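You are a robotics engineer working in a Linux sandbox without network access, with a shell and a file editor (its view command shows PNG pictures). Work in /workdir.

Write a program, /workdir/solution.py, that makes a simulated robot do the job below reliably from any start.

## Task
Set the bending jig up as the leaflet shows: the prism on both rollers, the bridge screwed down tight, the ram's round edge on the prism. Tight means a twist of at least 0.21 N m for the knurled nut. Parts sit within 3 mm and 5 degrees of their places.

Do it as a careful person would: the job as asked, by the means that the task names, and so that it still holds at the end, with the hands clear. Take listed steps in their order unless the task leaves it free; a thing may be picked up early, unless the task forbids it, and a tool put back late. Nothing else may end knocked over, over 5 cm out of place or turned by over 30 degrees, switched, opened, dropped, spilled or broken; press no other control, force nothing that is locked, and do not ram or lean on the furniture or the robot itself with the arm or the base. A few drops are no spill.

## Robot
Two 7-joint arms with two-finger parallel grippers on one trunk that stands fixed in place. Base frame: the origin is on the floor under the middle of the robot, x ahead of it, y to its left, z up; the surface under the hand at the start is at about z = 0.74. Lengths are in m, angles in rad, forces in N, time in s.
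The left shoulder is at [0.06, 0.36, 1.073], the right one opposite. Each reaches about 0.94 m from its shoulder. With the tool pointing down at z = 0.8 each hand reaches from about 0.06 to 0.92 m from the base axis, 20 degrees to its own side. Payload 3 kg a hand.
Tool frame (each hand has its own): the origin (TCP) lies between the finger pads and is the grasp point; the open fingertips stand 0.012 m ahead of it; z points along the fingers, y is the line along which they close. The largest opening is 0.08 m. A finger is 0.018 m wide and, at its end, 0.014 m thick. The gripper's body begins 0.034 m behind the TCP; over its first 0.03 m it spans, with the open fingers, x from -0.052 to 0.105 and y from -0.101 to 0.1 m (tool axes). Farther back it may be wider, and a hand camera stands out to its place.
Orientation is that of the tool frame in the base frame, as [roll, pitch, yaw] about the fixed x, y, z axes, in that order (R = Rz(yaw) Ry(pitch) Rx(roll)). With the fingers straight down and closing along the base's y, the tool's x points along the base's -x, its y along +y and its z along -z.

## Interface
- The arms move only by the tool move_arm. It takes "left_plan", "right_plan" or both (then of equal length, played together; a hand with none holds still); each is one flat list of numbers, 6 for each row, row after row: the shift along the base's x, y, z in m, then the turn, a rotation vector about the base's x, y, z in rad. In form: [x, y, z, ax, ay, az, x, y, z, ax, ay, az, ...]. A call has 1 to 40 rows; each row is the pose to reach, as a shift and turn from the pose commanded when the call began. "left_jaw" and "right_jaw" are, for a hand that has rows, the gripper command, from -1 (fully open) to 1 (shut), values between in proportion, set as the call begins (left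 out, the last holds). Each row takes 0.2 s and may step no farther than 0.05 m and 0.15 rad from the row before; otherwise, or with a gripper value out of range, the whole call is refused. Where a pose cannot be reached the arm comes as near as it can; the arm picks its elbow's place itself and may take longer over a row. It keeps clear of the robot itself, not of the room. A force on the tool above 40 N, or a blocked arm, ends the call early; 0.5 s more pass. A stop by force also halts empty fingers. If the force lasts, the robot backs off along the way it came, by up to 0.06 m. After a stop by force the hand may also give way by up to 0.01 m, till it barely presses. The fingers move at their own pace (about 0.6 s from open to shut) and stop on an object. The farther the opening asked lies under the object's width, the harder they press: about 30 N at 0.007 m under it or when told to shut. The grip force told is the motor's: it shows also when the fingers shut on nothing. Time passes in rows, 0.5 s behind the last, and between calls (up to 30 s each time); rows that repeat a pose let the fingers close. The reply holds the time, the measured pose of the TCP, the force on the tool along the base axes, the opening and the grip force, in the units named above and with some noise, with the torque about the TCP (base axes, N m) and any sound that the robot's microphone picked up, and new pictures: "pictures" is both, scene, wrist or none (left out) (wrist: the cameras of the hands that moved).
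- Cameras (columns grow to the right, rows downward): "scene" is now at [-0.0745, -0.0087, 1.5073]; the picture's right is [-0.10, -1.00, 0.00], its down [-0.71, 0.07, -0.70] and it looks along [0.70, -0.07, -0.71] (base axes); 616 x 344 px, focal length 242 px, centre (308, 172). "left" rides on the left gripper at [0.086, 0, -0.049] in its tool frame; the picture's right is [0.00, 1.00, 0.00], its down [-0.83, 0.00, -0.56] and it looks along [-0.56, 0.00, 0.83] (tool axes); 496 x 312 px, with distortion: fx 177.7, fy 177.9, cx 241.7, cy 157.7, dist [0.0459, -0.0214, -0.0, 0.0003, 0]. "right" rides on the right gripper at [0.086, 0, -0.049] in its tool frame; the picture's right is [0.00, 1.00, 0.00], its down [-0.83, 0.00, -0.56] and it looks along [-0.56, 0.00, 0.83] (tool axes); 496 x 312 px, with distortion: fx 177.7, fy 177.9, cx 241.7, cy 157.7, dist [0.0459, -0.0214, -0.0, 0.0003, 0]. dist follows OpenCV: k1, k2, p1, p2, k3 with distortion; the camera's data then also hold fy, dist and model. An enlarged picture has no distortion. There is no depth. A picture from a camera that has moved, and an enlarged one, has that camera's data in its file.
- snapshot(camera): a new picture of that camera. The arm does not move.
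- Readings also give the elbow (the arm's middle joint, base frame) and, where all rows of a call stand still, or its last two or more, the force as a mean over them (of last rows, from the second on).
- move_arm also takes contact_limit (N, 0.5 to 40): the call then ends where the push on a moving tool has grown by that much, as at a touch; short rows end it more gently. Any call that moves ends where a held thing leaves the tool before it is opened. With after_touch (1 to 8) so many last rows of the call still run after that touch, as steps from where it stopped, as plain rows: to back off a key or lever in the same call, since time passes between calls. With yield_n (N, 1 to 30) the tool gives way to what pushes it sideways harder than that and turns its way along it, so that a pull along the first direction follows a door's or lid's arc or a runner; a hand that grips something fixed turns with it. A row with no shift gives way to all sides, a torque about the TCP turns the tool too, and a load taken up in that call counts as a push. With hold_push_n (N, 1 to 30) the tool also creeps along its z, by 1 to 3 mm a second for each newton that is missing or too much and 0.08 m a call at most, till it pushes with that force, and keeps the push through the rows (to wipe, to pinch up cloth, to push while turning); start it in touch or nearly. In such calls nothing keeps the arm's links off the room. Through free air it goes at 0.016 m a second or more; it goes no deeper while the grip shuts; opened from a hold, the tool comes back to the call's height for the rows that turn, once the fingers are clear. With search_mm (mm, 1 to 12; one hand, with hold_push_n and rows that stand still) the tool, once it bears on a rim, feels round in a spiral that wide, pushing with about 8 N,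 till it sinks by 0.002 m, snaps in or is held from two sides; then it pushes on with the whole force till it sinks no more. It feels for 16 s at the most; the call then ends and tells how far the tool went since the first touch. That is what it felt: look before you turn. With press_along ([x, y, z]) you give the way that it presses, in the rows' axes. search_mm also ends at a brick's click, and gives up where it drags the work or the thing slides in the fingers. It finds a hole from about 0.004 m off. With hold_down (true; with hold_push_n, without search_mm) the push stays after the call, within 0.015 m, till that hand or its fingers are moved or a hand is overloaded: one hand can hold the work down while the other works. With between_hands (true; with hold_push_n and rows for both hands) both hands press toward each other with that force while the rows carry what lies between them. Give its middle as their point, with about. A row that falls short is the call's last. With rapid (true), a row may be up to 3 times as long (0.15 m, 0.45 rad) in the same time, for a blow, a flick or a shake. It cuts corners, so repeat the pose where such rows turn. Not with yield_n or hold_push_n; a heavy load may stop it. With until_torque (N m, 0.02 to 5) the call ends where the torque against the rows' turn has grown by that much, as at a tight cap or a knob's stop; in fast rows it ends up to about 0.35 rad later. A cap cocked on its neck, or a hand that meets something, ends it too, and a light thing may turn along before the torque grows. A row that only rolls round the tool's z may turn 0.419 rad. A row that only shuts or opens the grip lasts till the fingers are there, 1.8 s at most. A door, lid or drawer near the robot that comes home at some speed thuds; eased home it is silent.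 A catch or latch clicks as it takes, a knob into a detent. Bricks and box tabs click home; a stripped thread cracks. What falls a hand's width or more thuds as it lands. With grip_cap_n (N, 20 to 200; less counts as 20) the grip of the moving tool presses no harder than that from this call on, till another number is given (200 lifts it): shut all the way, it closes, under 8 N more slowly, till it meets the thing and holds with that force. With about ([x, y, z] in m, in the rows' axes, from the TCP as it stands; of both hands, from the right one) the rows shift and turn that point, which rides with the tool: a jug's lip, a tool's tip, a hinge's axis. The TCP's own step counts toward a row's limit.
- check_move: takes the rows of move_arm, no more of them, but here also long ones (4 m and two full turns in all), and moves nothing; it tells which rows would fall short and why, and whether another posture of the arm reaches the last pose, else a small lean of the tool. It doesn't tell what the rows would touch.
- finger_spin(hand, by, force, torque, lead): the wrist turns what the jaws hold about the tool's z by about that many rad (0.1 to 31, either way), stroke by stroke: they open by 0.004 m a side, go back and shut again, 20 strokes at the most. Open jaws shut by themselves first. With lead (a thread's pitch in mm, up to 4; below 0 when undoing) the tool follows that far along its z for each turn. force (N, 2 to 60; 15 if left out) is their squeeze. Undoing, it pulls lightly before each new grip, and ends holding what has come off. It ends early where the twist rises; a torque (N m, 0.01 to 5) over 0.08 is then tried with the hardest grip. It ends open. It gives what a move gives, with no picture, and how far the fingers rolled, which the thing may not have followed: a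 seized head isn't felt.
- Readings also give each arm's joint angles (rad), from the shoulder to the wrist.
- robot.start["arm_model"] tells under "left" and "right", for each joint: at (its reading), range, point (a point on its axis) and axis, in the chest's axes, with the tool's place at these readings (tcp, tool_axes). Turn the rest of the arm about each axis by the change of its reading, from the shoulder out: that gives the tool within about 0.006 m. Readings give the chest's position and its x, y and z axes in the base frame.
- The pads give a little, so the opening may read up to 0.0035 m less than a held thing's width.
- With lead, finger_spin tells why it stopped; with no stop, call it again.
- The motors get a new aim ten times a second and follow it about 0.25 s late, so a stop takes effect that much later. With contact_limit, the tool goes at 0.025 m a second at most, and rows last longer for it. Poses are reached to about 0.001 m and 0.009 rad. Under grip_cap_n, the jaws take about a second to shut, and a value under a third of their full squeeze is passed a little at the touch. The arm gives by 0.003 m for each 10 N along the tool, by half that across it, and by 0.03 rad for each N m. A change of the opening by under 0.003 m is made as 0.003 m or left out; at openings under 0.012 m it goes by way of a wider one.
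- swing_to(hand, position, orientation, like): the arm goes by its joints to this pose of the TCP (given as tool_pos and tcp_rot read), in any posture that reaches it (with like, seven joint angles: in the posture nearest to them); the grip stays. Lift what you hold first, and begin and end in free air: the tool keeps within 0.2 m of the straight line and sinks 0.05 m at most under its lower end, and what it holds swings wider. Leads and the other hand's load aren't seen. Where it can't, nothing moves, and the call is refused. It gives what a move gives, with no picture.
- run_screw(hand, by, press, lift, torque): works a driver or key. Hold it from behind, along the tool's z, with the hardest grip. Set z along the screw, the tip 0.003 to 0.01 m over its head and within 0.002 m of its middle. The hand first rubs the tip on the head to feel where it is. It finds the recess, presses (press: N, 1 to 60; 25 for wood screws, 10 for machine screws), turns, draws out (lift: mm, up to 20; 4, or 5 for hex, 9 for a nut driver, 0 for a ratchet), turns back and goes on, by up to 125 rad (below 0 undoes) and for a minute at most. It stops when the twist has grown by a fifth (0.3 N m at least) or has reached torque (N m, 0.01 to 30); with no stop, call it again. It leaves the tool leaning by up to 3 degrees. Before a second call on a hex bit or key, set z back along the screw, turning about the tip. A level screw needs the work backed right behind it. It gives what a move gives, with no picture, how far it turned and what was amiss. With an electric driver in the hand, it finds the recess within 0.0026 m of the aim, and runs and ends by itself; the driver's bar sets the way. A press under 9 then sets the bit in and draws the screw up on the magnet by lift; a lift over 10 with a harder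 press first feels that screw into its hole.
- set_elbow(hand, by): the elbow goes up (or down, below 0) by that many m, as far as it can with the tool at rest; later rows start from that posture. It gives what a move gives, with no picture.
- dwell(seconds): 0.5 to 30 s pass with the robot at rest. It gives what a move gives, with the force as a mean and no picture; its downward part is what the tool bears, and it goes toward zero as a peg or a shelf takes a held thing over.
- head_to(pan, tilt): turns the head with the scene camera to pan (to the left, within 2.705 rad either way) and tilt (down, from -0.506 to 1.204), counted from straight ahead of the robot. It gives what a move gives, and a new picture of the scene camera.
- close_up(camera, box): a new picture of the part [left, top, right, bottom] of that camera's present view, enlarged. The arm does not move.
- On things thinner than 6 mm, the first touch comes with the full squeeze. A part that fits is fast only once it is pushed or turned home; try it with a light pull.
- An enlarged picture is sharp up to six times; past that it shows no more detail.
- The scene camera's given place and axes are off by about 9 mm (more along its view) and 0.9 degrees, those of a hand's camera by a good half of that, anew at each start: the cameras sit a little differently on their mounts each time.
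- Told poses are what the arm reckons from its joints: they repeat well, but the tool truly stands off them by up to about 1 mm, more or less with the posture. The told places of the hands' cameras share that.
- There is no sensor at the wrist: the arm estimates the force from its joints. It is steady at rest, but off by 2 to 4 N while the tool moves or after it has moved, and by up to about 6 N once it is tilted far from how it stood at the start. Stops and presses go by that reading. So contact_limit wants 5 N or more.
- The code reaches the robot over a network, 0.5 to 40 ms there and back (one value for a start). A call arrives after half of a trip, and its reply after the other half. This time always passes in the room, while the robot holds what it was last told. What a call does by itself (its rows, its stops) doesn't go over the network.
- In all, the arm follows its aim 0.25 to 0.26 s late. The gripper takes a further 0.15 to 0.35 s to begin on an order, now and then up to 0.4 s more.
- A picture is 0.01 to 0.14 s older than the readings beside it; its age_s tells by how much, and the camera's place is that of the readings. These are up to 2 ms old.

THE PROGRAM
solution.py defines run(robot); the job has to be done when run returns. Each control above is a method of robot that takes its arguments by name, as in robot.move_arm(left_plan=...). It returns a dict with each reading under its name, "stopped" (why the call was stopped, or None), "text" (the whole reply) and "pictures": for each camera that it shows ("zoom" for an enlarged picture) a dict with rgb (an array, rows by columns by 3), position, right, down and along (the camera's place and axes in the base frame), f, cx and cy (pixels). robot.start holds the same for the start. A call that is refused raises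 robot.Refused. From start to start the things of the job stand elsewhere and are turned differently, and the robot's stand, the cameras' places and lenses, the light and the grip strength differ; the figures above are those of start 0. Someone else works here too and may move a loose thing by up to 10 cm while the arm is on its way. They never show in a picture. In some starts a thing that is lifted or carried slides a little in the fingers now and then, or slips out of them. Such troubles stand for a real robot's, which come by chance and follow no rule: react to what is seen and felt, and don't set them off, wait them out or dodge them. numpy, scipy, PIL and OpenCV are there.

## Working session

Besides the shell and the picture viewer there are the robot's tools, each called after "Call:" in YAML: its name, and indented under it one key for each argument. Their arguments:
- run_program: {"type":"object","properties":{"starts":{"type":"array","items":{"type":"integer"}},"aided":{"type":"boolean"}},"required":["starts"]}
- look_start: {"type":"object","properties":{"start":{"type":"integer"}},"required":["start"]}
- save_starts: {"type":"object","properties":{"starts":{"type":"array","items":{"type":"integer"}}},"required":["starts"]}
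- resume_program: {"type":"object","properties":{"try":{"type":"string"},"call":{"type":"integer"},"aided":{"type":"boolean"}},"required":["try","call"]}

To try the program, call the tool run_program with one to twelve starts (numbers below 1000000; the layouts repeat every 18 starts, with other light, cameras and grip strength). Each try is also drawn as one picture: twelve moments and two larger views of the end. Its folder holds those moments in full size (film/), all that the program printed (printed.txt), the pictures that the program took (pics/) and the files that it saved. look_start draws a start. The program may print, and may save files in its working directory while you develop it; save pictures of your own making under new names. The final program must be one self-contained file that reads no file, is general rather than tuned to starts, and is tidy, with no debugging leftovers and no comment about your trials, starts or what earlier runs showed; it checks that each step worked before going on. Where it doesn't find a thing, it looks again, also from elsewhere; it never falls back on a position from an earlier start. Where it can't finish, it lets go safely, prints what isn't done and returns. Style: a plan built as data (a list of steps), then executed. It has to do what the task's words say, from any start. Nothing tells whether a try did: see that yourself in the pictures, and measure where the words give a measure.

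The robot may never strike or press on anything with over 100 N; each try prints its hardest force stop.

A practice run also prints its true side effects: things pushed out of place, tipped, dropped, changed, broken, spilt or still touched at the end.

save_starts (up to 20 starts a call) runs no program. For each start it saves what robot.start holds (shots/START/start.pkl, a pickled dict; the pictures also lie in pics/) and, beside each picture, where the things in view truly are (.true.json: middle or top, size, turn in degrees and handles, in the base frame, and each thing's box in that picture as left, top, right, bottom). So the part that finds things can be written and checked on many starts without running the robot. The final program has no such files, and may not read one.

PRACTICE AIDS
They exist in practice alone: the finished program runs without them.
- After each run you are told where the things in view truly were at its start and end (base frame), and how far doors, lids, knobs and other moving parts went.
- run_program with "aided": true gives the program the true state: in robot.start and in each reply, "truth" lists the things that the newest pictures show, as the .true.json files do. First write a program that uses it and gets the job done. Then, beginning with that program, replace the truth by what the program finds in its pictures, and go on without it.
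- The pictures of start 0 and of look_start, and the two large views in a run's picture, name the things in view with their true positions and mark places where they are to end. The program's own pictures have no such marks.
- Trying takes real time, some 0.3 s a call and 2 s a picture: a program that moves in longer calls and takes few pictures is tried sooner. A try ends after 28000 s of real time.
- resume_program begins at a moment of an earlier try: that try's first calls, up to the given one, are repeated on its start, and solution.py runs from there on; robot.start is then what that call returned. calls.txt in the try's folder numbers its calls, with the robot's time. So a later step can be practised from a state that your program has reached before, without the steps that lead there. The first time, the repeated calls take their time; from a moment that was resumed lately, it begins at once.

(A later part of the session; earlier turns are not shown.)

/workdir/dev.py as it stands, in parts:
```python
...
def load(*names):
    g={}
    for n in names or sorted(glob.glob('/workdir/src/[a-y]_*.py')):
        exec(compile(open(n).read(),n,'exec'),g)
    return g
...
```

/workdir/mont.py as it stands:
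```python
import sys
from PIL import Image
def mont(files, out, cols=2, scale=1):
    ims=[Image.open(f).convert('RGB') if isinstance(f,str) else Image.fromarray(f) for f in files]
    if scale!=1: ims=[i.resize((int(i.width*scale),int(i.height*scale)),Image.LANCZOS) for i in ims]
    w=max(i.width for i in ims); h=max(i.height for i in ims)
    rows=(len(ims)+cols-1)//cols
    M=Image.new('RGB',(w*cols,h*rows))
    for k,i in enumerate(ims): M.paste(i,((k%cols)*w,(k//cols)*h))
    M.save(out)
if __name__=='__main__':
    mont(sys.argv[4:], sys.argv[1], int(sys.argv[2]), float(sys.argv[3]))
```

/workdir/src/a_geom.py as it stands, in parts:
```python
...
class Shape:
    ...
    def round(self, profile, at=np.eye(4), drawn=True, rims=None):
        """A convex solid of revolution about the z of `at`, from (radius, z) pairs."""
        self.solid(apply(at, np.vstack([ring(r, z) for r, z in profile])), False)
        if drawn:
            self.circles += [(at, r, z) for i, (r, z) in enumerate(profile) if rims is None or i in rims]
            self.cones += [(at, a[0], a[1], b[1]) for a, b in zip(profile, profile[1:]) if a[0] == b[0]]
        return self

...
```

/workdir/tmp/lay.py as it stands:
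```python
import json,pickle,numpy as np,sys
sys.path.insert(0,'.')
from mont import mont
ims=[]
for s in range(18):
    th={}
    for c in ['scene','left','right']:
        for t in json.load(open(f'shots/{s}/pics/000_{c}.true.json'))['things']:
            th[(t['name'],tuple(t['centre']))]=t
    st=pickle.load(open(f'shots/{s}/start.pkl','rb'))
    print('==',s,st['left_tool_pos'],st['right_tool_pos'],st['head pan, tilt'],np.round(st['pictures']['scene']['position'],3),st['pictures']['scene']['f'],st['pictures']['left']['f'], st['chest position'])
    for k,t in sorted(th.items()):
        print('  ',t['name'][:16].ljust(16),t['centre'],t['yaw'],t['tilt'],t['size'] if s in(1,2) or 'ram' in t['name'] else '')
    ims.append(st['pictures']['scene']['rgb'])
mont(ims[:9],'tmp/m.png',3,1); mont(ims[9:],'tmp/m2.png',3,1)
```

```bash
cd /workdir && python tmp/lay.py; ls tmp runs runs/007 runs/007/*; cat tmp/e2.py
```

```text
== 0 [0.5383, 0.2054, 1.0141] [0.5949, -0.3116, 1.0263] [-0.098, 0.794] [-0.074 -0.009  1.507] 242.4 177.7 [0.0001, 0.0, 1.073]
   bending jig base [0.758, -0.01, 0.81] -90.0 0 
   blue bridge      [0.751, -0.205, 0.749] 106.0 0 
   concrete prism   [0.63, -0.34, 0.76] 69.0 0 
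   knurled nut      [0.53, 0.081, 0.747] -88.0 0 
   knurled nut      [0.815, 0.137, 0.747] 62.0 0 
   loading ram      [0.535, -0.081, 0.75] -71.0 84 [0.024, 0.044, 0.077]
   parts board      [0.675, 0.245, 0.75] -101.0 0 
   support roller   [0.635, 0.222, 0.761] -101.0 90 
   support roller   [0.646, 0.282, 0.761] -101.0 90 
   wooden holder    [0.793, -0.3, 0.754] -90.0 0 
== 1 [0.5514, 0.3343, 1.0383] [0.6189, -0.2235, 1.0762] [0.03, 0.852] [-0.078  0.002  1.502] 209.8 177.7 [-0.0, -0.0001, 1.0729]
   bending jig base [0.708, 0.04, 0.81] -90.0 0 [0.19, 0.13, 0.14]
   blue bridge      [0.512, 0.127, 0.749] 4.0 0 [0.032, 0.126, 0.018]
   concrete prism   [0.817, -0.364, 0.76] 148.0 0 [0.16, 0.04, 0.04]
   knurled nut      [0.49, 0.232, 0.747] 171.0 0 [0.028, 0.028, 0.015]
   knurled nut      [0.516, 0.337, 0.747] 3.0 0 [0.028, 0.028, 0.015]
   loading ram      [0.444, -0.13, 0.75] -117.0 84 [0.024, 0.044, 0.077]
   parts board      [0.69, 0.268, 0.75] -91.0 0 [0.14, 0.15, 0.02]
   support roller   [0.654, 0.238, 0.761] -91.0 90 [0.01, 0.01, 0.06]
   support roller   [0.655, 0.299, 0.761] -91.0 90 [0.01, 0.01, 0.06]
   wooden holder    [0.743, -0.25, 0.754] -90.0 0 [0.05, 0.08, 0.028]
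== 2 [0.5645, 0.2372, 1.0053] [0.5338, -0.2043, 0.9912] [-0.11, 0.881] [-0.08  -0.009  1.5  ] 221.6 177.7 [-0.0, -0.0002, 1.073]
   bending jig base [0.658, 0.04, 0.81] -90.0 0 [0.19, 0.13, 0.14]
   blue bridge      [0.567, -0.286, 0.749] -65.0 0 [0.032, 0.126, 0.018]
   concrete prism   [0.431, -0.095, 0.76] 49.0 0 [0.16, 0.04, 0.04]
   knurled nut      [0.639, -0.097, 0.747] 94.0 0 [0.028, 0.028, 0.015]
   knurled nut      [0.652, 0.328, 0.752] 175.0 53 [0.028, 0.028, 0.015]
   leaflet          [0.853, 0.144, 0.873] -91.0 0 [0.42, 0.193, 0.265]
   loading ram      [0.722, -0.158, 0.75] -151.0 84 [0.024, 0.044, 0.077]
   parts board      [0.612, 0.26, 0.75] -105.0 0 [0.14, 0.15, 0.02]
   support roller   [0.57, 0.239, 0.761] -105.0 90 [0.01, 0.01, 0.06]
   support roller   [0.586, 0.299, 0.761] -105.0 90 [0.01, 0.01, 0.06]
   wooden holder    [0.693, -0.25, 0.754] -90.0 0 [0.05, 0.08, 0.028]
== 3 [0.5531, 0.3436, 1.0195] [0.56, -0.1993, 1.0002] [0.11, 0.923] [-0.083  0.009  1.496] 251.2 177.7 [0.0001, -0.0001, 1.073]
   bending jig base [0.658, -0.01, 0.81] -90.0 0 
   blue bridge      [0.787, -0.173, 0.749] 37.0 0 
   concrete prism   [0.467, -0.214, 0.76] 149.0 0 
   knurled nut      [0.53, -0.002, 0.747] 13.0 0 
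   knurled nut      [0.59, 0.284, 0.755] 22.0 0 
   loading ram      [0.488, -0.067, 0.75] -2.0 84 [0.024, 0.044, 0.077]
   parts board      [0.554, 0.246, 0.75] -102.0 0 
   support roller   [0.514, 0.223, 0.761] -102.0 90 
   support roller   [0.526, 0.283, 0.761] -102.0 90 
   wooden holder    [0.693, -0.3, 0.754] -90.0 0 
== 4 [0.5239, 0.2015, 0.9886] [0.5037, -0.1952, 1.0936] [-0.154, 0.864] [-0.079 -0.013  1.501] 234.9 177.7 [0.0001, -0.0, 1.073]
   bending jig base [0.658, -0.06, 0.81] -90.0 0 
   blue bridge      [0.595, -0.322, 0.749] -158.0 0 
   concrete prism   [0.475, -0.028, 0.76] -47.0 0 
   knurled nut      [0.712, 0.206, 0.747] -151.0 0 
   knurled nut      [0.772, 0.101, 0.747] -149.0 0 
   loading ram      [0.793, -0.027, 0.75] 101.0 84 [0.024, 0.044, 0.077]
   parts board      [0.552, 0.167, 0.75] -113.0 0 
   support roller   [0.508, 0.152, 0.761] -113.0 90 
   support roller   [0.532, 0.209, 0.761] -113.0 90 
   wooden holder    [0.693, -0.35, 0.754] -90.0 0 
== 5 [0.4767, 0.2541, 1.0455] [0.5005, -0.183, 1.0561] [-0.049, 0.789] [-0.074 -0.004  1.508] 256.0 177.7 [-0.0001, 0.0001, 1.073]
   bending jig base [0.758, -0.01, 0.81] -90.0 0 
   blue bridge      [0.878, -0.119, 0.749] 8.0 0 
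   concrete prism   [0.623, -0.276, 0.76] -85.0 0 
   knurled nut      [0.606, 0.184, 0.747] 161.0 0 
   knurled nut      [0.654, 0.012, 0.747] 81.0 0 
   loading ram      [0.59, -0.121, 0.75] -36.0 84 [0.024, 0.044, 0.077]
   support roller   [0.769, 0.163, 0.761] -94.0 90 
   support roller   [0.774, 0.224, 0.761] -94.0 90 
   wooden holder    [0.793, -0.3, 0.754] -90.0 0 
== 6 [0.4978, 0.1557, 1.0763] [0.5125, -0.2817, 1.0287] [-0.11, 0.792] [-0.075 -0.01   1.507] 235.9 177.7 [-0.0002, 0.0001, 1.073]
   bending jig base [0.758, -0.11, 0.81] -90.0 0 
   blue bridge      [0.548, -0.275, 0.749] -138.0 0 
   concrete prism   [0.623, -0.101, 0.76] -78.0 0 
   knurled nut      [0.632, 0.077, 0.747] 93.0 0 
   knurled nut      [0.845, 0.143, 0.75] -76.0 38 
   loading ram      [0.812, -0.295, 0.75] 126.0 84 [0.024, 0.044, 0.077]
   parts board      [0.761, 0.128, 0.75] -87.0 0 
   support roller   [0.725, 0.157, 0.761] -87.0 90 
   support roller   [0.728, 0.095, 0.761] -87.0 90 
   wooden holder    [0.793, -0.4, 0.754] -90.0 0 
== 7 [0.6472, 0.2133, 1.0866] [0.5487, -0.3376, 1.0962] [-0.094, 0.85] [-0.078 -0.008  1.502] 244.1 177.7 [0.0001, -0.0001, 1.0729]
   bending jig base [0.658, -0.06, 0.81] -90.0 0 
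   blue bridge      [0.461, -0.289, 0.749] 37.0 0 
   concrete prism   [0.625, -0.239, 0.76] -38.0 0 
   knurled nut      [0.431, 0.034, 0.747] 140.0 0 
   knurled nut      [0.661, 0.092, 0.747] -124.0 0 
   loading ram      [0.768, -0.218, 0.75] 62.0 84 [0.024, 0.044, 0.077]
   parts board      [0.716, 0.209, 0.75] -81.0 0 
   support roller   [0.676, 0.234, 0.761] -81.0 90 
   support roller   [0.686, 0.174, 0.761] -81.0 90 
   wooden holder    [0.693, -0.35, 0.754] -90.0 0 
== 8 [0.3372, 0.6752, 0.9921] [0.6621, -0.1378, 1.0518] [0.012, 0.803] [-7.500e-02  1.000e-03  1.506e+00] 240.3 177.7 [0.0002, -0.0001, 1.0729]
   bending jig base [0.708, 0.04, 0.81] -90.0 0 
   blue bridge      [0.781, -0.147, 0.749] 57.0 0 
   concrete prism   [0.599, -0.202, 0.76] 32.0 0 
   knurled nut      [0.533, 0.306, 0.747] 119.0 0 
   knurled nut      [0.851, 0.27, 0.747] -29.0 0 
   loading ram      [0.569, -0.064, 0.75] 59.0 84 [0.024, 0.044, 0.077]
   support roller   [0.689, 0.294, 0.761] -89.0 90 
   support roller   [0.69, 0.233, 0.761] -89.0 90 
   wooden holder    [0.743, -0.25, 0.754] -90.0 0 
== 9 [0.4826, 0.2797, 1.0678] [0.5877, -0.1654, 1.0155] [0.115, 0.812] [-0.076  0.01   1.506] 254.5 177.7 [0.0001, 0.0, 1.0729]
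   bending jig base [0.708, 0.09, 0.81] -90.0 0 
   blue bridge      [0.804, -0.114, 0.749] -96.0 0 
   concrete prism   [0.629, -0.151, 0.76] 98.0 0 
   knurled nut      [0.587, 0.162, 0.747] 35.0 0 
   knurled nut      [0.609, 0.412, 0.747] -28.0 0 
   loading ram      [0.529, -0.093, 0.75] -45.0 84 [0.024, 0.044, 0.077]
   parts board      [0.735, 0.312, 0.75] -90.0 0 
   support roller   [0.7, 0.282, 0.761] -90.0 90 
   support roller   [0.7, 0.343, 0.761] -90.0 90 
   wooden holder    [0.743, -0.2, 0.754] -90.0 0 
== 10 [0.6083, 0.2161, 1.0179] [0.6336, -0.2825, 1.0582] [-0.042, 0.833] [-0.076 -0.004  1.504] 211.4 177.7 [-0.0001, 0.0001, 1.0729]
   bending jig base [0.658, -0.01, 0.81] -90.0 0 
   blue bridge      [0.633, -0.182, 0.749] 80.0 0 
   concrete prism   [0.498, -0.177, 0.76] 72.0 0 
   knurled nut      [0.462, 0.264, 0.747] -79.0 0 
   knurled nut      [0.712, 0.119, 0.747] -12.0 0 
   leaflet          [0.91, 0.015, 0.873] -94.0 0 
   loading ram      [0.668, -0.413, 0.75] 95.0 84 [0.024, 0.044, 0.077]
   parts board      [0.673, 0.249, 0.75] -103.0 0 
   support roller   [0.632, 0.227, 0.761] -103.0 90 
   support roller   [0.645, 0.287, 0.761] -103.0 90 
   wooden holder    [0.693, -0.3, 0.754] -90.0 0 
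== 11 [0.5392, 0.2591, 1.0469] [0.6126, -0.1447, 1.0496] [0.073, 0.827] [-0.076  0.006  1.504] 205.8 177.7 [0.0001, -0.0, 1.0729]
   bending jig base [0.658, 0.04, 0.81] -90.0 0 
   blue bridge      [0.716, -0.121, 0.749] -76.0 0 
   concrete prism   [0.792, 0.023, 0.76] 111.0 0 
   knurled nut      [0.537, 0.05, 0.747] 152.0 0 
   knurled nut      [0.544, 0.228, 0.747] 129.0 0 
   loading ram      [0.597, -0.335, 0.75] -39.0 84 [0.024, 0.044, 0.077]
   parts board      [0.715, 0.296, 0.75] -104.0 0 
   support roller   [0.674, 0.275, 0.761] -104.0 90 
   support roller   [0.689, 0.335, 0.761] -104.0 90 
   wooden holder    [0.693, -0.25, 0.754] -90.0 0 
== 12 [0.5484, 0.28, 1.0735] [0.5795, -0.2181, 1.0572] [0.106, 0.836] [-0.077  0.009  1.504] 255.3 177.7 [-0.0002, 0.0, 1.0729]
   bending jig base [0.708, 0.04, 0.81] -90.0 0 
   blue bridge      [0.694, -0.14, 0.749] -122.0 0 
   concrete prism   [0.532, -0.251, 0.76] 116.0 0 
   knurled nut      [0.666, 0.316, 0.749] 47.0 11 
   knurled nut      [0.671, 0.407, 0.747] 116.0 0 
   loading ram      [0.93, -0.233, 0.75] 86.0 84 [0.024, 0.044, 0.077]
   parts board      [0.61, 0.246, 0.75] -100.0 0 
   support roller   [0.57, 0.221, 0.761] -100.0 90 
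   support roller   [0.581, 0.282, 0.761] -100.0 90 
   wooden holder    [0.743, -0.25, 0.754] -90.0 0 
== 13 [0.6576, 0.1752, 1.0494] [0.4422, -0.265, 1.0136] [-0.003, 0.899] [-0.08  -0.     1.498] 214.8 177.7 [-0.0, -0.0, 1.0729]
   bending jig base [0.608, -0.11, 0.81] -90.0 0 
   blue bridge      [0.737, -0.137, 0.749] -160.0 0 
   concrete prism   [0.418, -0.047, 0.76] 154.0 0 
   knurled nut      [0.521, 0.054, 0.747] 125.0 0 
   knurled nut      [0.688, 0.019, 0.747] -96.0 0 
   leaflet          [0.899, -0.098, 0.873] -89.0 0 
   loading ram      [0.453, -0.319, 0.75] -176.0 84 [0.024, 0.044, 0.077]
   parts board      [0.661, 0.161, 0.75] -111.0 0 
   support roller   [0.618, 0.144, 0.761] -111.0 90 
   support roller   [0.639, 0.202, 0.761] -111.0 90 
   wooden holder    [0.643, -0.4, 0.754] -90.0 0 
== 14 [0.5649, 0.3431, 1.0261] [0.532, -0.2108, 1.0268] [0.014, 0.833] [-7.600e-02  1.000e-03  1.504e+00] 262.0 177.7 [0.0001, -0.0001, 1.0729]
   bending jig base [0.708, 0.04, 0.81] -90.0 0 
   blue bridge      [0.864, -0.193, 0.749] -3.0 0 
   concrete prism   [0.506, -0.096, 0.76] 123.0 0 
   knurled nut      [0.604, 0.397, 0.747] -58.0 0 
   knurled nut      [0.831, 0.114, 0.747] 177.0 0 
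   loading ram      [0.639, -0.319, 0.75] -131.0 84 [0.024, 0.044, 0.077]
   parts board      [0.761, 0.281, 0.75] -98.0 0 
   support roller   [0.722, 0.255, 0.761] -98.0 90 
   support roller   [0.731, 0.316, 0.761] -98.0 90 
   wooden holder    [0.743, -0.25, 0.754] -90.0 0 
== 15 [0.5107, 0.1796, 1.054] [0.5874, -0.3106, 1.0525] [-0.017, 0.824] [-0.076 -0.002  1.504] 263.5 177.7 [-0.0001, 0.0, 1.0729]
   bending jig base [0.708, -0.01, 0.81] -90.0 0 
   blue bridge      [0.572, -0.057, 0.749] 17.0 0 
   concrete prism   [0.543, -0.241, 0.76] -88.0 0 
   knurled nut      [0.507, 0.163, 0.747] 148.0 0 
   knurled nut      [0.811, -0.046, 0.747] 163.0 0 
   loading ram      [0.744, -0.391, 0.75] -13.0 84 [0.024, 0.044, 0.077]
   parts board      [0.759, 0.243, 0.75] -76.0 0 
   support roller   [0.717, 0.264, 0.761] -76.0 90 
   support roller   [0.732, 0.205, 0.761] -76.0 90 
   wooden holder    [0.743, -0.3, 0.754] -90.0 0 
== 16 [0.4305, 0.2906, 1.0719] [0.6052, -0.1417, 0.9903] [0.14, 0.843] [-0.078  0.012  1.503] 208.5 177.7 [0.0001, -0.0, 1.0731]
   bending jig base [0.708, 0.04, 0.81] -90.0 0 
   blue bridge      [0.474, -0.129, 0.749] -161.0 0 
   concrete prism   [0.489, 0.086, 0.76] -161.0 0 
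   knurled nut      [0.672, 0.274, 0.755] -7.0 0 
   knurled nut      [0.886, 0.315, 0.747] 1.0 0 
   leaflet          [0.935, 0.01, 0.873] -99.0 0 
   loading ram      [0.683, -0.126, 0.75] -103.0 84 [0.024, 0.044, 0.077]
   parts board      [0.625, 0.29, 0.75] -111.0 0 
   support roller   [0.581, 0.274, 0.761] -111.0 90 
   support roller   [0.603, 0.331, 0.761] -111.0 90 
   wooden holder    [0.743, -0.25, 0.754] -90.0 0 
== 17 [0.5643, 0.2588, 1.0481] [0.5256, -0.1923, 1.0191] [-0.339, 0.747] [-0.077 -0.031  1.512] 231.3 177.7 [0.0, -0.0001, 1.073]
   bending jig base [0.608, -0.01, 0.81] -90.0 0 
   blue bridge      [0.407, -0.238, 0.749] 50.0 0 
   concrete prism   [0.436, 0.056, 0.76] 107.0 0 
   knurled nut      [0.433, 0.202, 0.747] 128.0 0 
   knurled nut      [0.695, 0.28, 0.751] -84.0 44 
   leaflet          [0.852, -0.054, 0.873] -105.0 0 
   loading ram      [0.509, -0.366, 0.75] -119.0 84 [0.024, 0.044, 0.077]
   parts board      [0.612, 0.221, 0.75] -91.0 0 
   support roller   [0.576, 0.191, 0.761] -91.0 90 
   support roller   [0.577, 0.252, 0.761] -91.0 90 
   wooden holder    [0.643, -0.3, 0.754] -90.0 0 
runs:
002_start0
003_start0
004_start0
005_start0
006_start10
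007_start10

tmp:
e1.py
e2.py
exp_base.py
fing.py
fing2.py
jigfit.py
kin.py
lay.py
m.png
m0.pkl
m2.png
mr0.pkl
parts.py
show.py
tri.py
def run(robot):
    d=D(robot); J=np.array([0.658,-0.01,0.74])
    h='right'
    d.go(h,down([0.48,-0.2,0.9],deg(72)),gap=0.07); d.go(h,down([0.48,-0.2,0.85],deg(72))); d.snap(h,None,'prism')
    t=d.get('prism')[0]; c=np.array(t['centre'][:2]); yaw=deg(t['yaw']); u=np.array([np.cos(yaw),np.sin(yaw)])
    p=c-0.035*u
    d.go(h,down([*p,0.83],yaw),gap=0.07); d.go(h,down([*p,0.762],yaw),step=0.015,contact_limit=10); d.jaw(h,0); d.go(h,down([*p,0.80],yaw),step=0.005); d.snap('scene',[280,130,420,220],'prism held')
    d.go(h,down([*p,0.90],yaw)); d.snap(h,None,'prism held')
    P=J+[0,-0.035,0.044+0.022]
    d.go(h,down(P+[0,0,0.11],np.pi/2)); d.go(h,down(P+[0,0,0.02],np.pi/2),step=0.015,contact_limit=8); d.snap(h,None,'prism above'); d.snap('scene',[260,100,380,180],'prism above')
    d.go(h,down(P+[0,0,-0.003],np.pi/2),step=0.002,contact_limit=8,tag='touch'); d.jaw(h,0.05); d.go(h,down(P+[0,0,0.12],np.pi/2),step=.015); d.snap(h,None,'prism set')
    p=[0.633,-0.182]; yaw=deg(-10)
    d.go(h,down([*p,0.92],yaw),gap=0.06); d.go(h,down([*p,0.762],yaw),step=0.015); d.jaw(h,0); d.go(h,down([*p,0.92],yaw)); d.snap(h,None,'bridge held')
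    P=J+[0,0,0.1043+0.022]
    d.go(h,down(P+[0,0,0.06],0)); d.go(h,down(P+[0,0,0.04],0),step=0.015,contact_limit=8); d.snap(h,None,'bridge above')
    d.go(h,down(P+[0,0,-0.003],0),step=0.002,contact_limit=8,tag='touch'); d.jaw(h,0.05); d.go(h,down(P+[0,0,0.08],0),step=.015); d.snap(h,None,'bridge set')
    d.go(h,down([0.5,-0.35,1.0],0))
    h='left'; p=[0.462,0.264]
    d.go(h,down([*p,0.82],0),gap=0.05); d.snap(h,None,'nut'); p=min(d.get('nut'),key=lambda t:t['centre'][0])['centre'][:2]
    d.go(h,down([*p,0.80],0)); d.go(h,down([*p,0.7545],0),step=0.015,contact_limit=10); d.jaw(h,0); d.go(h,down([*p,0.93],0)); d.snap(h,HB,'nut held')
    P=J+[-0.048,0,0.14+0.0145]
    d.go(h,down(P+[0,0,0.03],0)); d.go(h,down(P+[0,0,0.008],0)); d.snap(h,HB,'nut above')
    d.go(h,down(P+[0,0,-0.012],0),step=0.001,contact_limit=6,tag='touch'); d.snap(h,HB,'nut on')
    for i in range(3):
        d.last=robot.finger_spin(hand=h,by=[6.3,31,31][i],lead=1.25,torque=0.3); d.say(h,'spin'); d.snap(h,HB,'nut spun')ls: cannot access 'runs/007': No such file or directory
ls: cannot access 'runs/007/*': No such file or directory
```

View /workdir/start0/pics/000_scene.png

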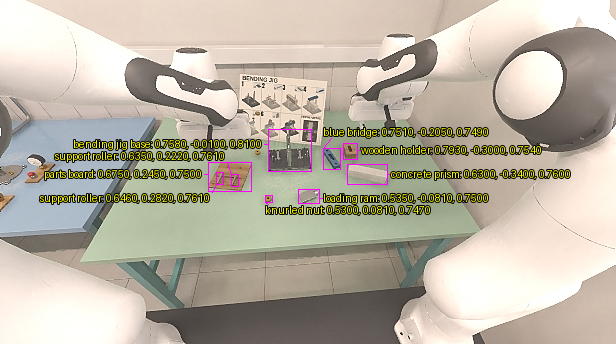

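```bash
cd /workdir && ls runs/*/ | head -80; ls runs/002_start0/pics runs/003_start0/pics | head -60; cat tmp/kin.py; cat shots/0/pics/000_scene.true.json | head -50
```

```text
runs/002_start0/:
calls.txt
film
film.png
pics
printed.txt
solution.py

runs/003_start0/:
calls.txt
film
film.png
log.pkl
pics
printed.txt
solution.py

runs/004_start0/:
calls.txt
film
film.png
log.pkl
pics
printed.txt
solution.py

runs/005_start0/:
calls.txt
film
film.png
log.pkl
pics
printed.txt
solution.py

runs/006_start10/:
calls.txt
film
film.png
log.pkl
pics
printed.txt
qlog.pkl
solution.py

runs/007_start10/:
calls.txt
film
film.png
log.pkl
pics
printed.txt
qlog.pkl
solution.py
runs/002_start0/pics:
000_left.json
000_left.png
000_right.json
000_right.png
000_scene.json
000_scene.png
001_zoom.json
001_zoom.png
002_zoom.json
002_zoom.png
003_zoom.json
003_zoom.png
004_zoom.json
004_zoom.png
005_zoom.json
005_zoom.png
006_zoom.json
006_zoom.png
007_zoom.json
007_zoom.png
008_zoom.json
008_zoom.png
009_zoom.json
009_zoom.png

runs/003_start0/pics:
000_left.json
000_left.png
000_right.json
000_right.png
000_scene.json
000_scene.png
002_scene.json
002_scene.png
004_zoom.json
004_zoom.png
007_zoom.json
007_zoom.png
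010_zoom.json
010_zoom.png
016_left.json
016_left.png
018_zoom.json
018_zoom.png
021_zoom.json
021_zoom.png
023_zoom.json
023_zoom.png
025_zoom.json
025_zoom.png
029_zoom.json
029_zoom.png
032_zoom.json
032_zoom.png
035_zoom.json
035_zoom.png
036_right.json
036_right.png
import pickle,numpy as np
from scipy.spatial.transform import Rotation as Rot
st=pickle.load(open('shots/0/start.pkl','rb'))
def fk(m,q):
    T=np.eye(4)
    for a,p,d in zip(m['axis'],m['point'],np.array(q)-m['at']):
        a=np.array(a)/np.linalg.norm(a);R=Rot.from_rotvec(a*d).as_matrix();M=np.eye(4);M[:3,:3]=R;M[:3,3]=p-R@np.array(p);T=T@M
    return T[:3,:3]@m['tcp']+T[:3,3]+[0,0,1.073], T[:3,:3]@np.array(m['tool_axes']).T
m=st['arm_model']
print(fk(m['right'],[0.946, 0.185, -0.396, 2.04, 0.093, 0.932, 2.068]))
print(fk(m['left'],[-0.745, 0.063, 0.813, 2.337, 1.115, 1.065, -2.238]))
print(fk(m['right'],[0]*7),fk(m['left'],[0]*7))
for s in (8,12):
    s2=pickle.load(open(f'shots/{s}/start.pkl','rb'))
    print(s2['left_joint angles'],s2['left_tool_pos'],s2['left_tcp_rot'],fk(m['left'],s2['left_joint angles'])[0])
{"time_s": 0.0, "things": [{"name": "support roller", "centre": [0.646, 0.282, 0.761], "size": [0.01, 0.01, 0.06], "yaw": -101.0, "tilt": 90, "foot_top_z": [0.755, 0.767], "box": [216, 172, 223, 184]}, {"name": "support roller", "centre": [0.635, 0.222, 0.761], "size": [0.01, 0.01, 0.06], "yaw": -101.0, "tilt": 90, "foot_top_z": [0.755, 0.767], "box": [231, 174, 238, 186]}, {"name": "concrete prism", "centre": [0.63, -0.34, 0.76], "size": [0.16, 0.04, 0.04], "yaw": 69.0, "tilt": 0, "foot_top_z": [0.74, 0.78], "box": [347, 164, 387, 184]}, {"name": "blue bridge", "centre": [0.751, -0.205, 0.749], "size": [0.032, 0.126, 0.018], "yaw": 106.0, "tilt": 0, "foot_top_z": [0.74, 0.758], "box": [323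, 148, 340, 169]}, {"name": "loading ram", "centre": [0.535, -0.081, 0.75], "size": [0.024, 0.044, 0.077], "yaw": -71.0, "tilt": 84, "foot_top_z": [0.734, 0.765], "box": [298, 189, 319, 203]}, {"name": "knurled nut", "centre": [0.53, 0.081, 0.747], "size": [0.028, 0.028, 0.015], "yaw": -88.0, "tilt": 0, "foot_top_z": [0.74, 0.755], "box": [265, 195, 272, 202]}, {"name": "knurled nut", "centre": [0.815, 0.137, 0.747], "size": [0.028, 0.028, 0.015], "yaw": 62.0, "tilt": 0, "foot_top_z": [0.74, 0.755]}, {"name": "parts board", "centre": [0.675, 0.245, 0.75], "size": [0.14, 0.15, 0.02], "yaw": -101.0, "tilt": 0, "foot_top_z": [0.74, 0.76], "box": [208, 162, 251, 191]}, {"name": "wooden holder", "centre": [0.793, -0.3, 0.754], "size": [0.05, 0.08, 0.028], "yaw": -90.0, "tilt": 0, "foot_top_z": [0.74, 0.768], "box": [343, 143, 357, 159]}, {"name": "bending jig base", "centre": [0.758, -0.01, 0.81], "size": [0.19, 0.13, 0.14], "yaw": -90.0, "tilt": 0, "foot_top_z": [0.74, 0.88], "box": [268, 129, 311, 171]}]}
```

```bash
cd /workdir && python mont.py tmp/m.png 2 1.3 runs/002_start0/pics/00{1,2,3,4,5,6}_zoom.png
```

```text
(no output)
```

View /workdir/tmp/m.png

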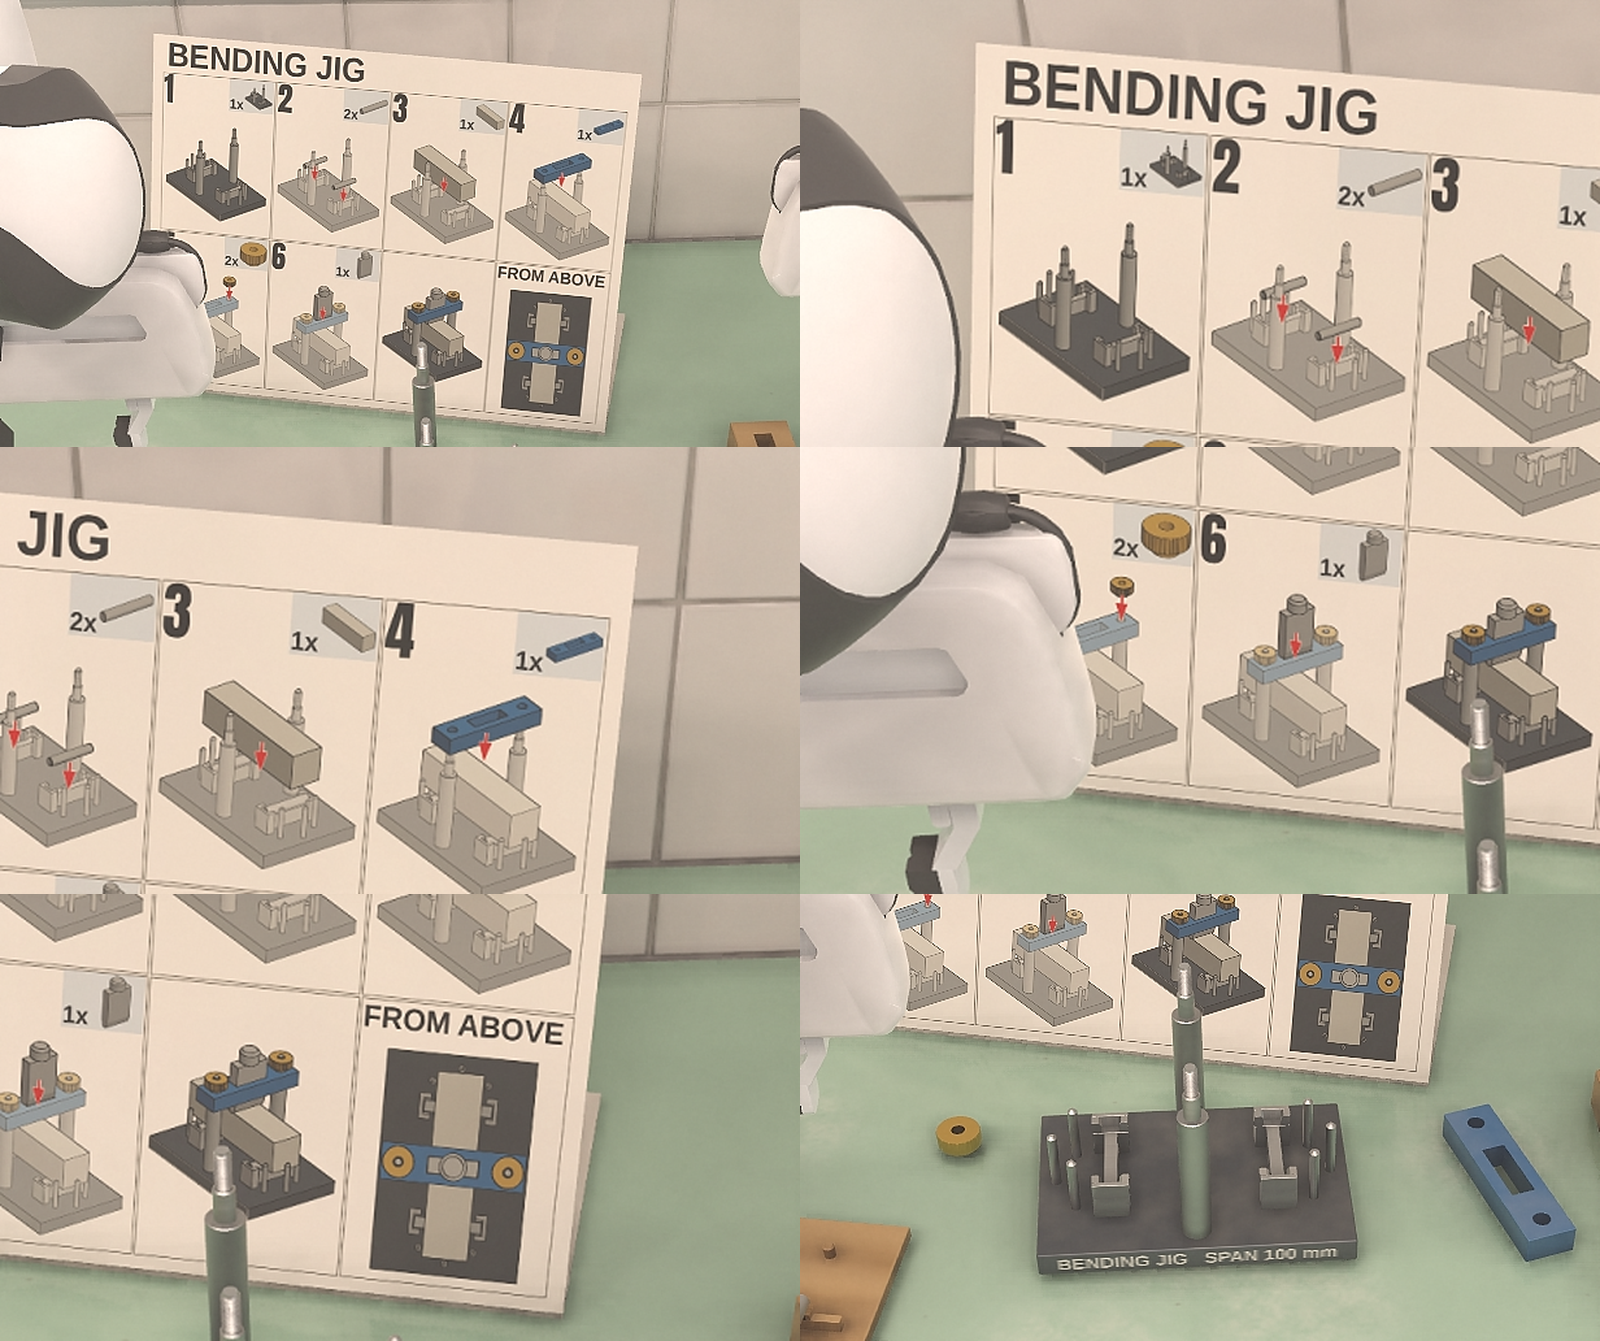

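```bash
cd /workdir && python - <<'E'
import pickle,numpy as np
np.set_printoptions(precision=3,suppress=True,linewidth=200)
st=pickle.load(open('shots/0/start.pkl','rb'))
for h in ('left','right'):
    m=st['arm_model'][h]
    for k,v in m.items(): print(h,k,np.array(v).round(4).tolist())
print([k for k in st])
print(st['text'])
E
cat runs/007_start10/printed.txt | cut -c1-330 | tail -32; cat runs/007_start10/calls.txt | cut -c1-150 | tail -12
```

```text
left at [0.2185, -0.0658, 0.0934, 2.303, 0.008, 0.9039, 0.3088]
left range [[-2.8623, 2.8623], [-1.7279, 1.7279], [-2.8623, 2.8623], [0.1047, 3.0369], [-2.8623, 2.8623], [-0.576, 3.1241], [-3.6477, 2.0769]]
left point [[0.06, 0.36, 0.0], [0.06, 0.36, 0.0], [0.0397, 0.3645, 0.3153], [0.118, 0.3392, 0.3207], [0.4542, 0.232, 0.1482], [0.4542, 0.232, 0.1482], [0.5381, 0.2054, 0.0412]]
left axis [[0.0, 0.0, -1.0], [0.2168, 0.9762, 0.0], [0.0643, -0.0143, -0.9978], [0.3067, 0.9518, 0.0061], [-0.7493, 0.2375, 0.6182], [0.3019, 0.9533, -0.0002], [-0.0003, 0.0003, 1.0]]
   truth prism set [(' prism', [0.456, -0.111, 0.76], 73.0, 0)]
go 76.3 [0.6332, -0.1819, 0.9199] err [ 0.2  0.1 -0.1] [-0.    -0.003  0.007] F [-0.4, 0.5, -3.2] T [0.02, 0.04, 0.13] gap 0.06 0.1  []
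go 79.2 [0.6331, -0.1822, 0.7617] err [ 0.1 -0.2 -0.3] [-0.001  0.002 -0.007] F [-1.3, -0.2, 0.0] T [-0.03, -0.15, 0.01] gap 0.06 0.1  []
jaw 80.9 [0.633, -0.1821, 0.7617]  F [-1.2, -0.2, 0.0] T [-0.02, -0.15, 0.01] gap 0.0316 38.1  []
go 82.9 [0.6324, -0.1822, 0.9199] err [-0.6 -0.2 -0.1] [-0.002  0.     0.002] F [-3.2, 0.3, -3.9] T [-0.03, -0.32, 0.07] gap 0.0316 38.1  []
   truth bridge held [('bridge', [0.632, -0.182, 0.907], 81.0, 0)]
go 84.8 [0.6584, -0.0096, 0.9267] err [0.4 0.4 0.4] [ 0.002  0.002 -0.004] F [-0.7, -0.5, -2.5] T [0.22, -0.26, 0.11] gap 0.0316 37.8  []
go 86.4 [0.6576, -0.01, 0.9058] err [-0.4  0.  -0.5] [0.002 0.002 0.006] F [0.8, -0.7, -1.7] T [0.1, 0.08, 0.26] gap 0.0316 38.2  []
   truth bridge above [('bridge', [0.657, -0.01, 0.893], 91.0, 0)]
touch 91.5 [0.6584, -0.0101, 0.8668] err [ 0.4 -0.1  3.5] [ 0.002 -0.    -0.   ] F [-2.3, -2.3, 5.9] T [0.04, 0.29, 0.21] gap 0.0316 37.8  []
jaw 93.5 [0.6584, -0.0102, 0.8669]  F [0.2, -0.7, -0.2] T [0.14, 0.07, 0.18] gap 0.0496 0.0  []
go 95.4 [0.658, -0.0096, 0.9432] err [ 0.   0.4 -3.1] [0.002 0.    0.002] F [-0.4, 0.6, -2.0] T [-0.02, -0.05, -0.06] gap 0.0496 0.0  []
   truth bridge set [('bridge', [0.658, -0.01, 0.854], 91.0, 0)]
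go 98.7 [0.5, -0.3504, 1.0002] err [ 0.  -0.4  0.2] [-0.004 -0.004 -0.005] F [-0.1, 1.6, -0.8] T [-0.02, 0.18, -0.02] gap 0.0496 0.1  []
go 101.1 [0.4621, 0.2635, 0.8196] err [ 0.1 -0.5 -0.4] [ 0.002 -0.002 -0.002] F [-0.7, 0.2, -0.6] T [0.0, 0.14, 0.06] gap 0.0496 0.0  []
   truth nut [('ed nut', [0.462, 0.264, 0.747], -79.0, 0), ('ed nut', [0.712, 0.119, 0.747], -12.0, 0)]
go 102.0 [0.4619, 0.2646, 0.8006] err [-0.1  0.6  0.6] [ 0.    -0.002  0.001] F [-1.2, 2.0, 1.0] T [-0.2, -0.05, -0.05] gap 0.0496 0.1  []
go 104.6 [0.4612, 0.2643, 0.7543] err [-0.8  0.3 -0.2] [ 0.    -0.002 -0.002] F [-0.4, -0.2, 1.4] T [-0.14, 0.16, 0.01] gap 0.0496 0.0  []
jaw 106.1 [0.4615, 0.2643, 0.7542]  F [-0.2, -0.1, 0.7] T [-0.06, 0.2, -0.05] gap 0.0267 37.7  []
go 108.0 [0.4622, 0.2638, 0.93] err [ 0.2 -0.2  0. ] [ 0.001 -0.002 -0.002] F [2.0, 0.7, -1.9] T [-0.07, 0.3, -0.2] gap 0.0267 37.8  []
   truth nut held [('ed nut', [0.463, 0.264, 0.923], -78.0, 1), ('ed nut', [0.712, 0.119, 0.747], -12.0, 0)]
go 111.0 [0.6101, -0.01, 0.925] err [0.1 0.  0.5] [-0.004 -0.004 -0.001] F [1.3, 2.1, 0.8] T [-0.31, 0.18, 0.04] gap 0.0267 38.1  []
go 111.9 [0.61, -0.0096, 0.9019] err [ 0.   0.4 -0.6] [ 0.001  0.002 -0.   ] F [0.0, -0.3, 0.3] T [0.02, 0.16, -0.12] gap 0.0267 38.3  []
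   truth nut above [('ed nut', [0.611, -0.009, 0.895], -78.0, 0), ('ed nut', [0.712, 0.119, 0.747], -12.0, 0)]
touch 116.3 [0.6094, -0.0105, 0.8849] err [-0.6 -0.5  2.4] [ 0.001  0.002 -0.   ] F [-1.5, -1.2, 2.0] T [0.3, 0.13, -0.03] gap 0.0267 38.1 STOP stopped in row 20 (left hand): the force on the tool changed by as much as was asked; the commanded pose now l []
   truth nut on [('ed nut', [0.61, -0.01, 0.878], -77.0, 0), ('ed nut', [0.712, 0.119, 0.747], -12.0, 0)]
spin 136.0 [0.6096, -0.0104, 0.8839]  F [-0.1, -0.8, -0.1] T [0.16, 0.09, 0.04] gap 0.0418 0.0  ['fingers rolled: 6.301', 'strokes: 3']
   truth nut spun [('ed nut', [0.61, -0.01, 0.877], -77.0, 0), ('ed nut', [0.712, 0.119, 0.747], -12.0, 0)]
spin 199.9 [0.6095, -0.0108, 0.8817]  F [-0.2, -0.8, 1.3] T [0.19, 0.06, -0.16] gap 0.0418 0.0  ['fingers rolled: 16.93', 'strokes: 6']
   truth nut spun [('ed nut', [0.61, -0.01, 0.873], 33.0, 0), ('ed nut', [0.712, 0.119, 0.747], -12.0, 0)]
spin 263.9 [0.61, -0.0108, 0.8801]  F [0.0, 0.5, -0.7] T [0.0, 0.13, 0.1] gap 0.0413 0.1  ['fingers rolled: 15.708', 'strokes: 6']
   truth nut spun [('ed nut', [0.61, -0.01, 0.87], -96.0, 0), ('ed nut', [0.712, 0.119, 0.747], -12.0, 0)]
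65 108.0 s close_up
66 111.0 s move_arm
67 111.9 s move_arm
68 111.9 s close_up
69 116.3 s move_arm
70 116.4 s close_up
71 136.0 s finger_spin
72 136.0 s close_up
73 199.9 s finger_spin
74 199.9 s close_up
75 263.9 s finger_spin
76 263.9 s close_upTraceback (most recent call last):
  File "<stdin>", line 6, in <module>
numpy._core._exceptions._UFuncOutputCastingError: Cannot cast ufunc 'multiply' output from dtype('float64') to dtype('bool') with casting rule 'same_kind'
```

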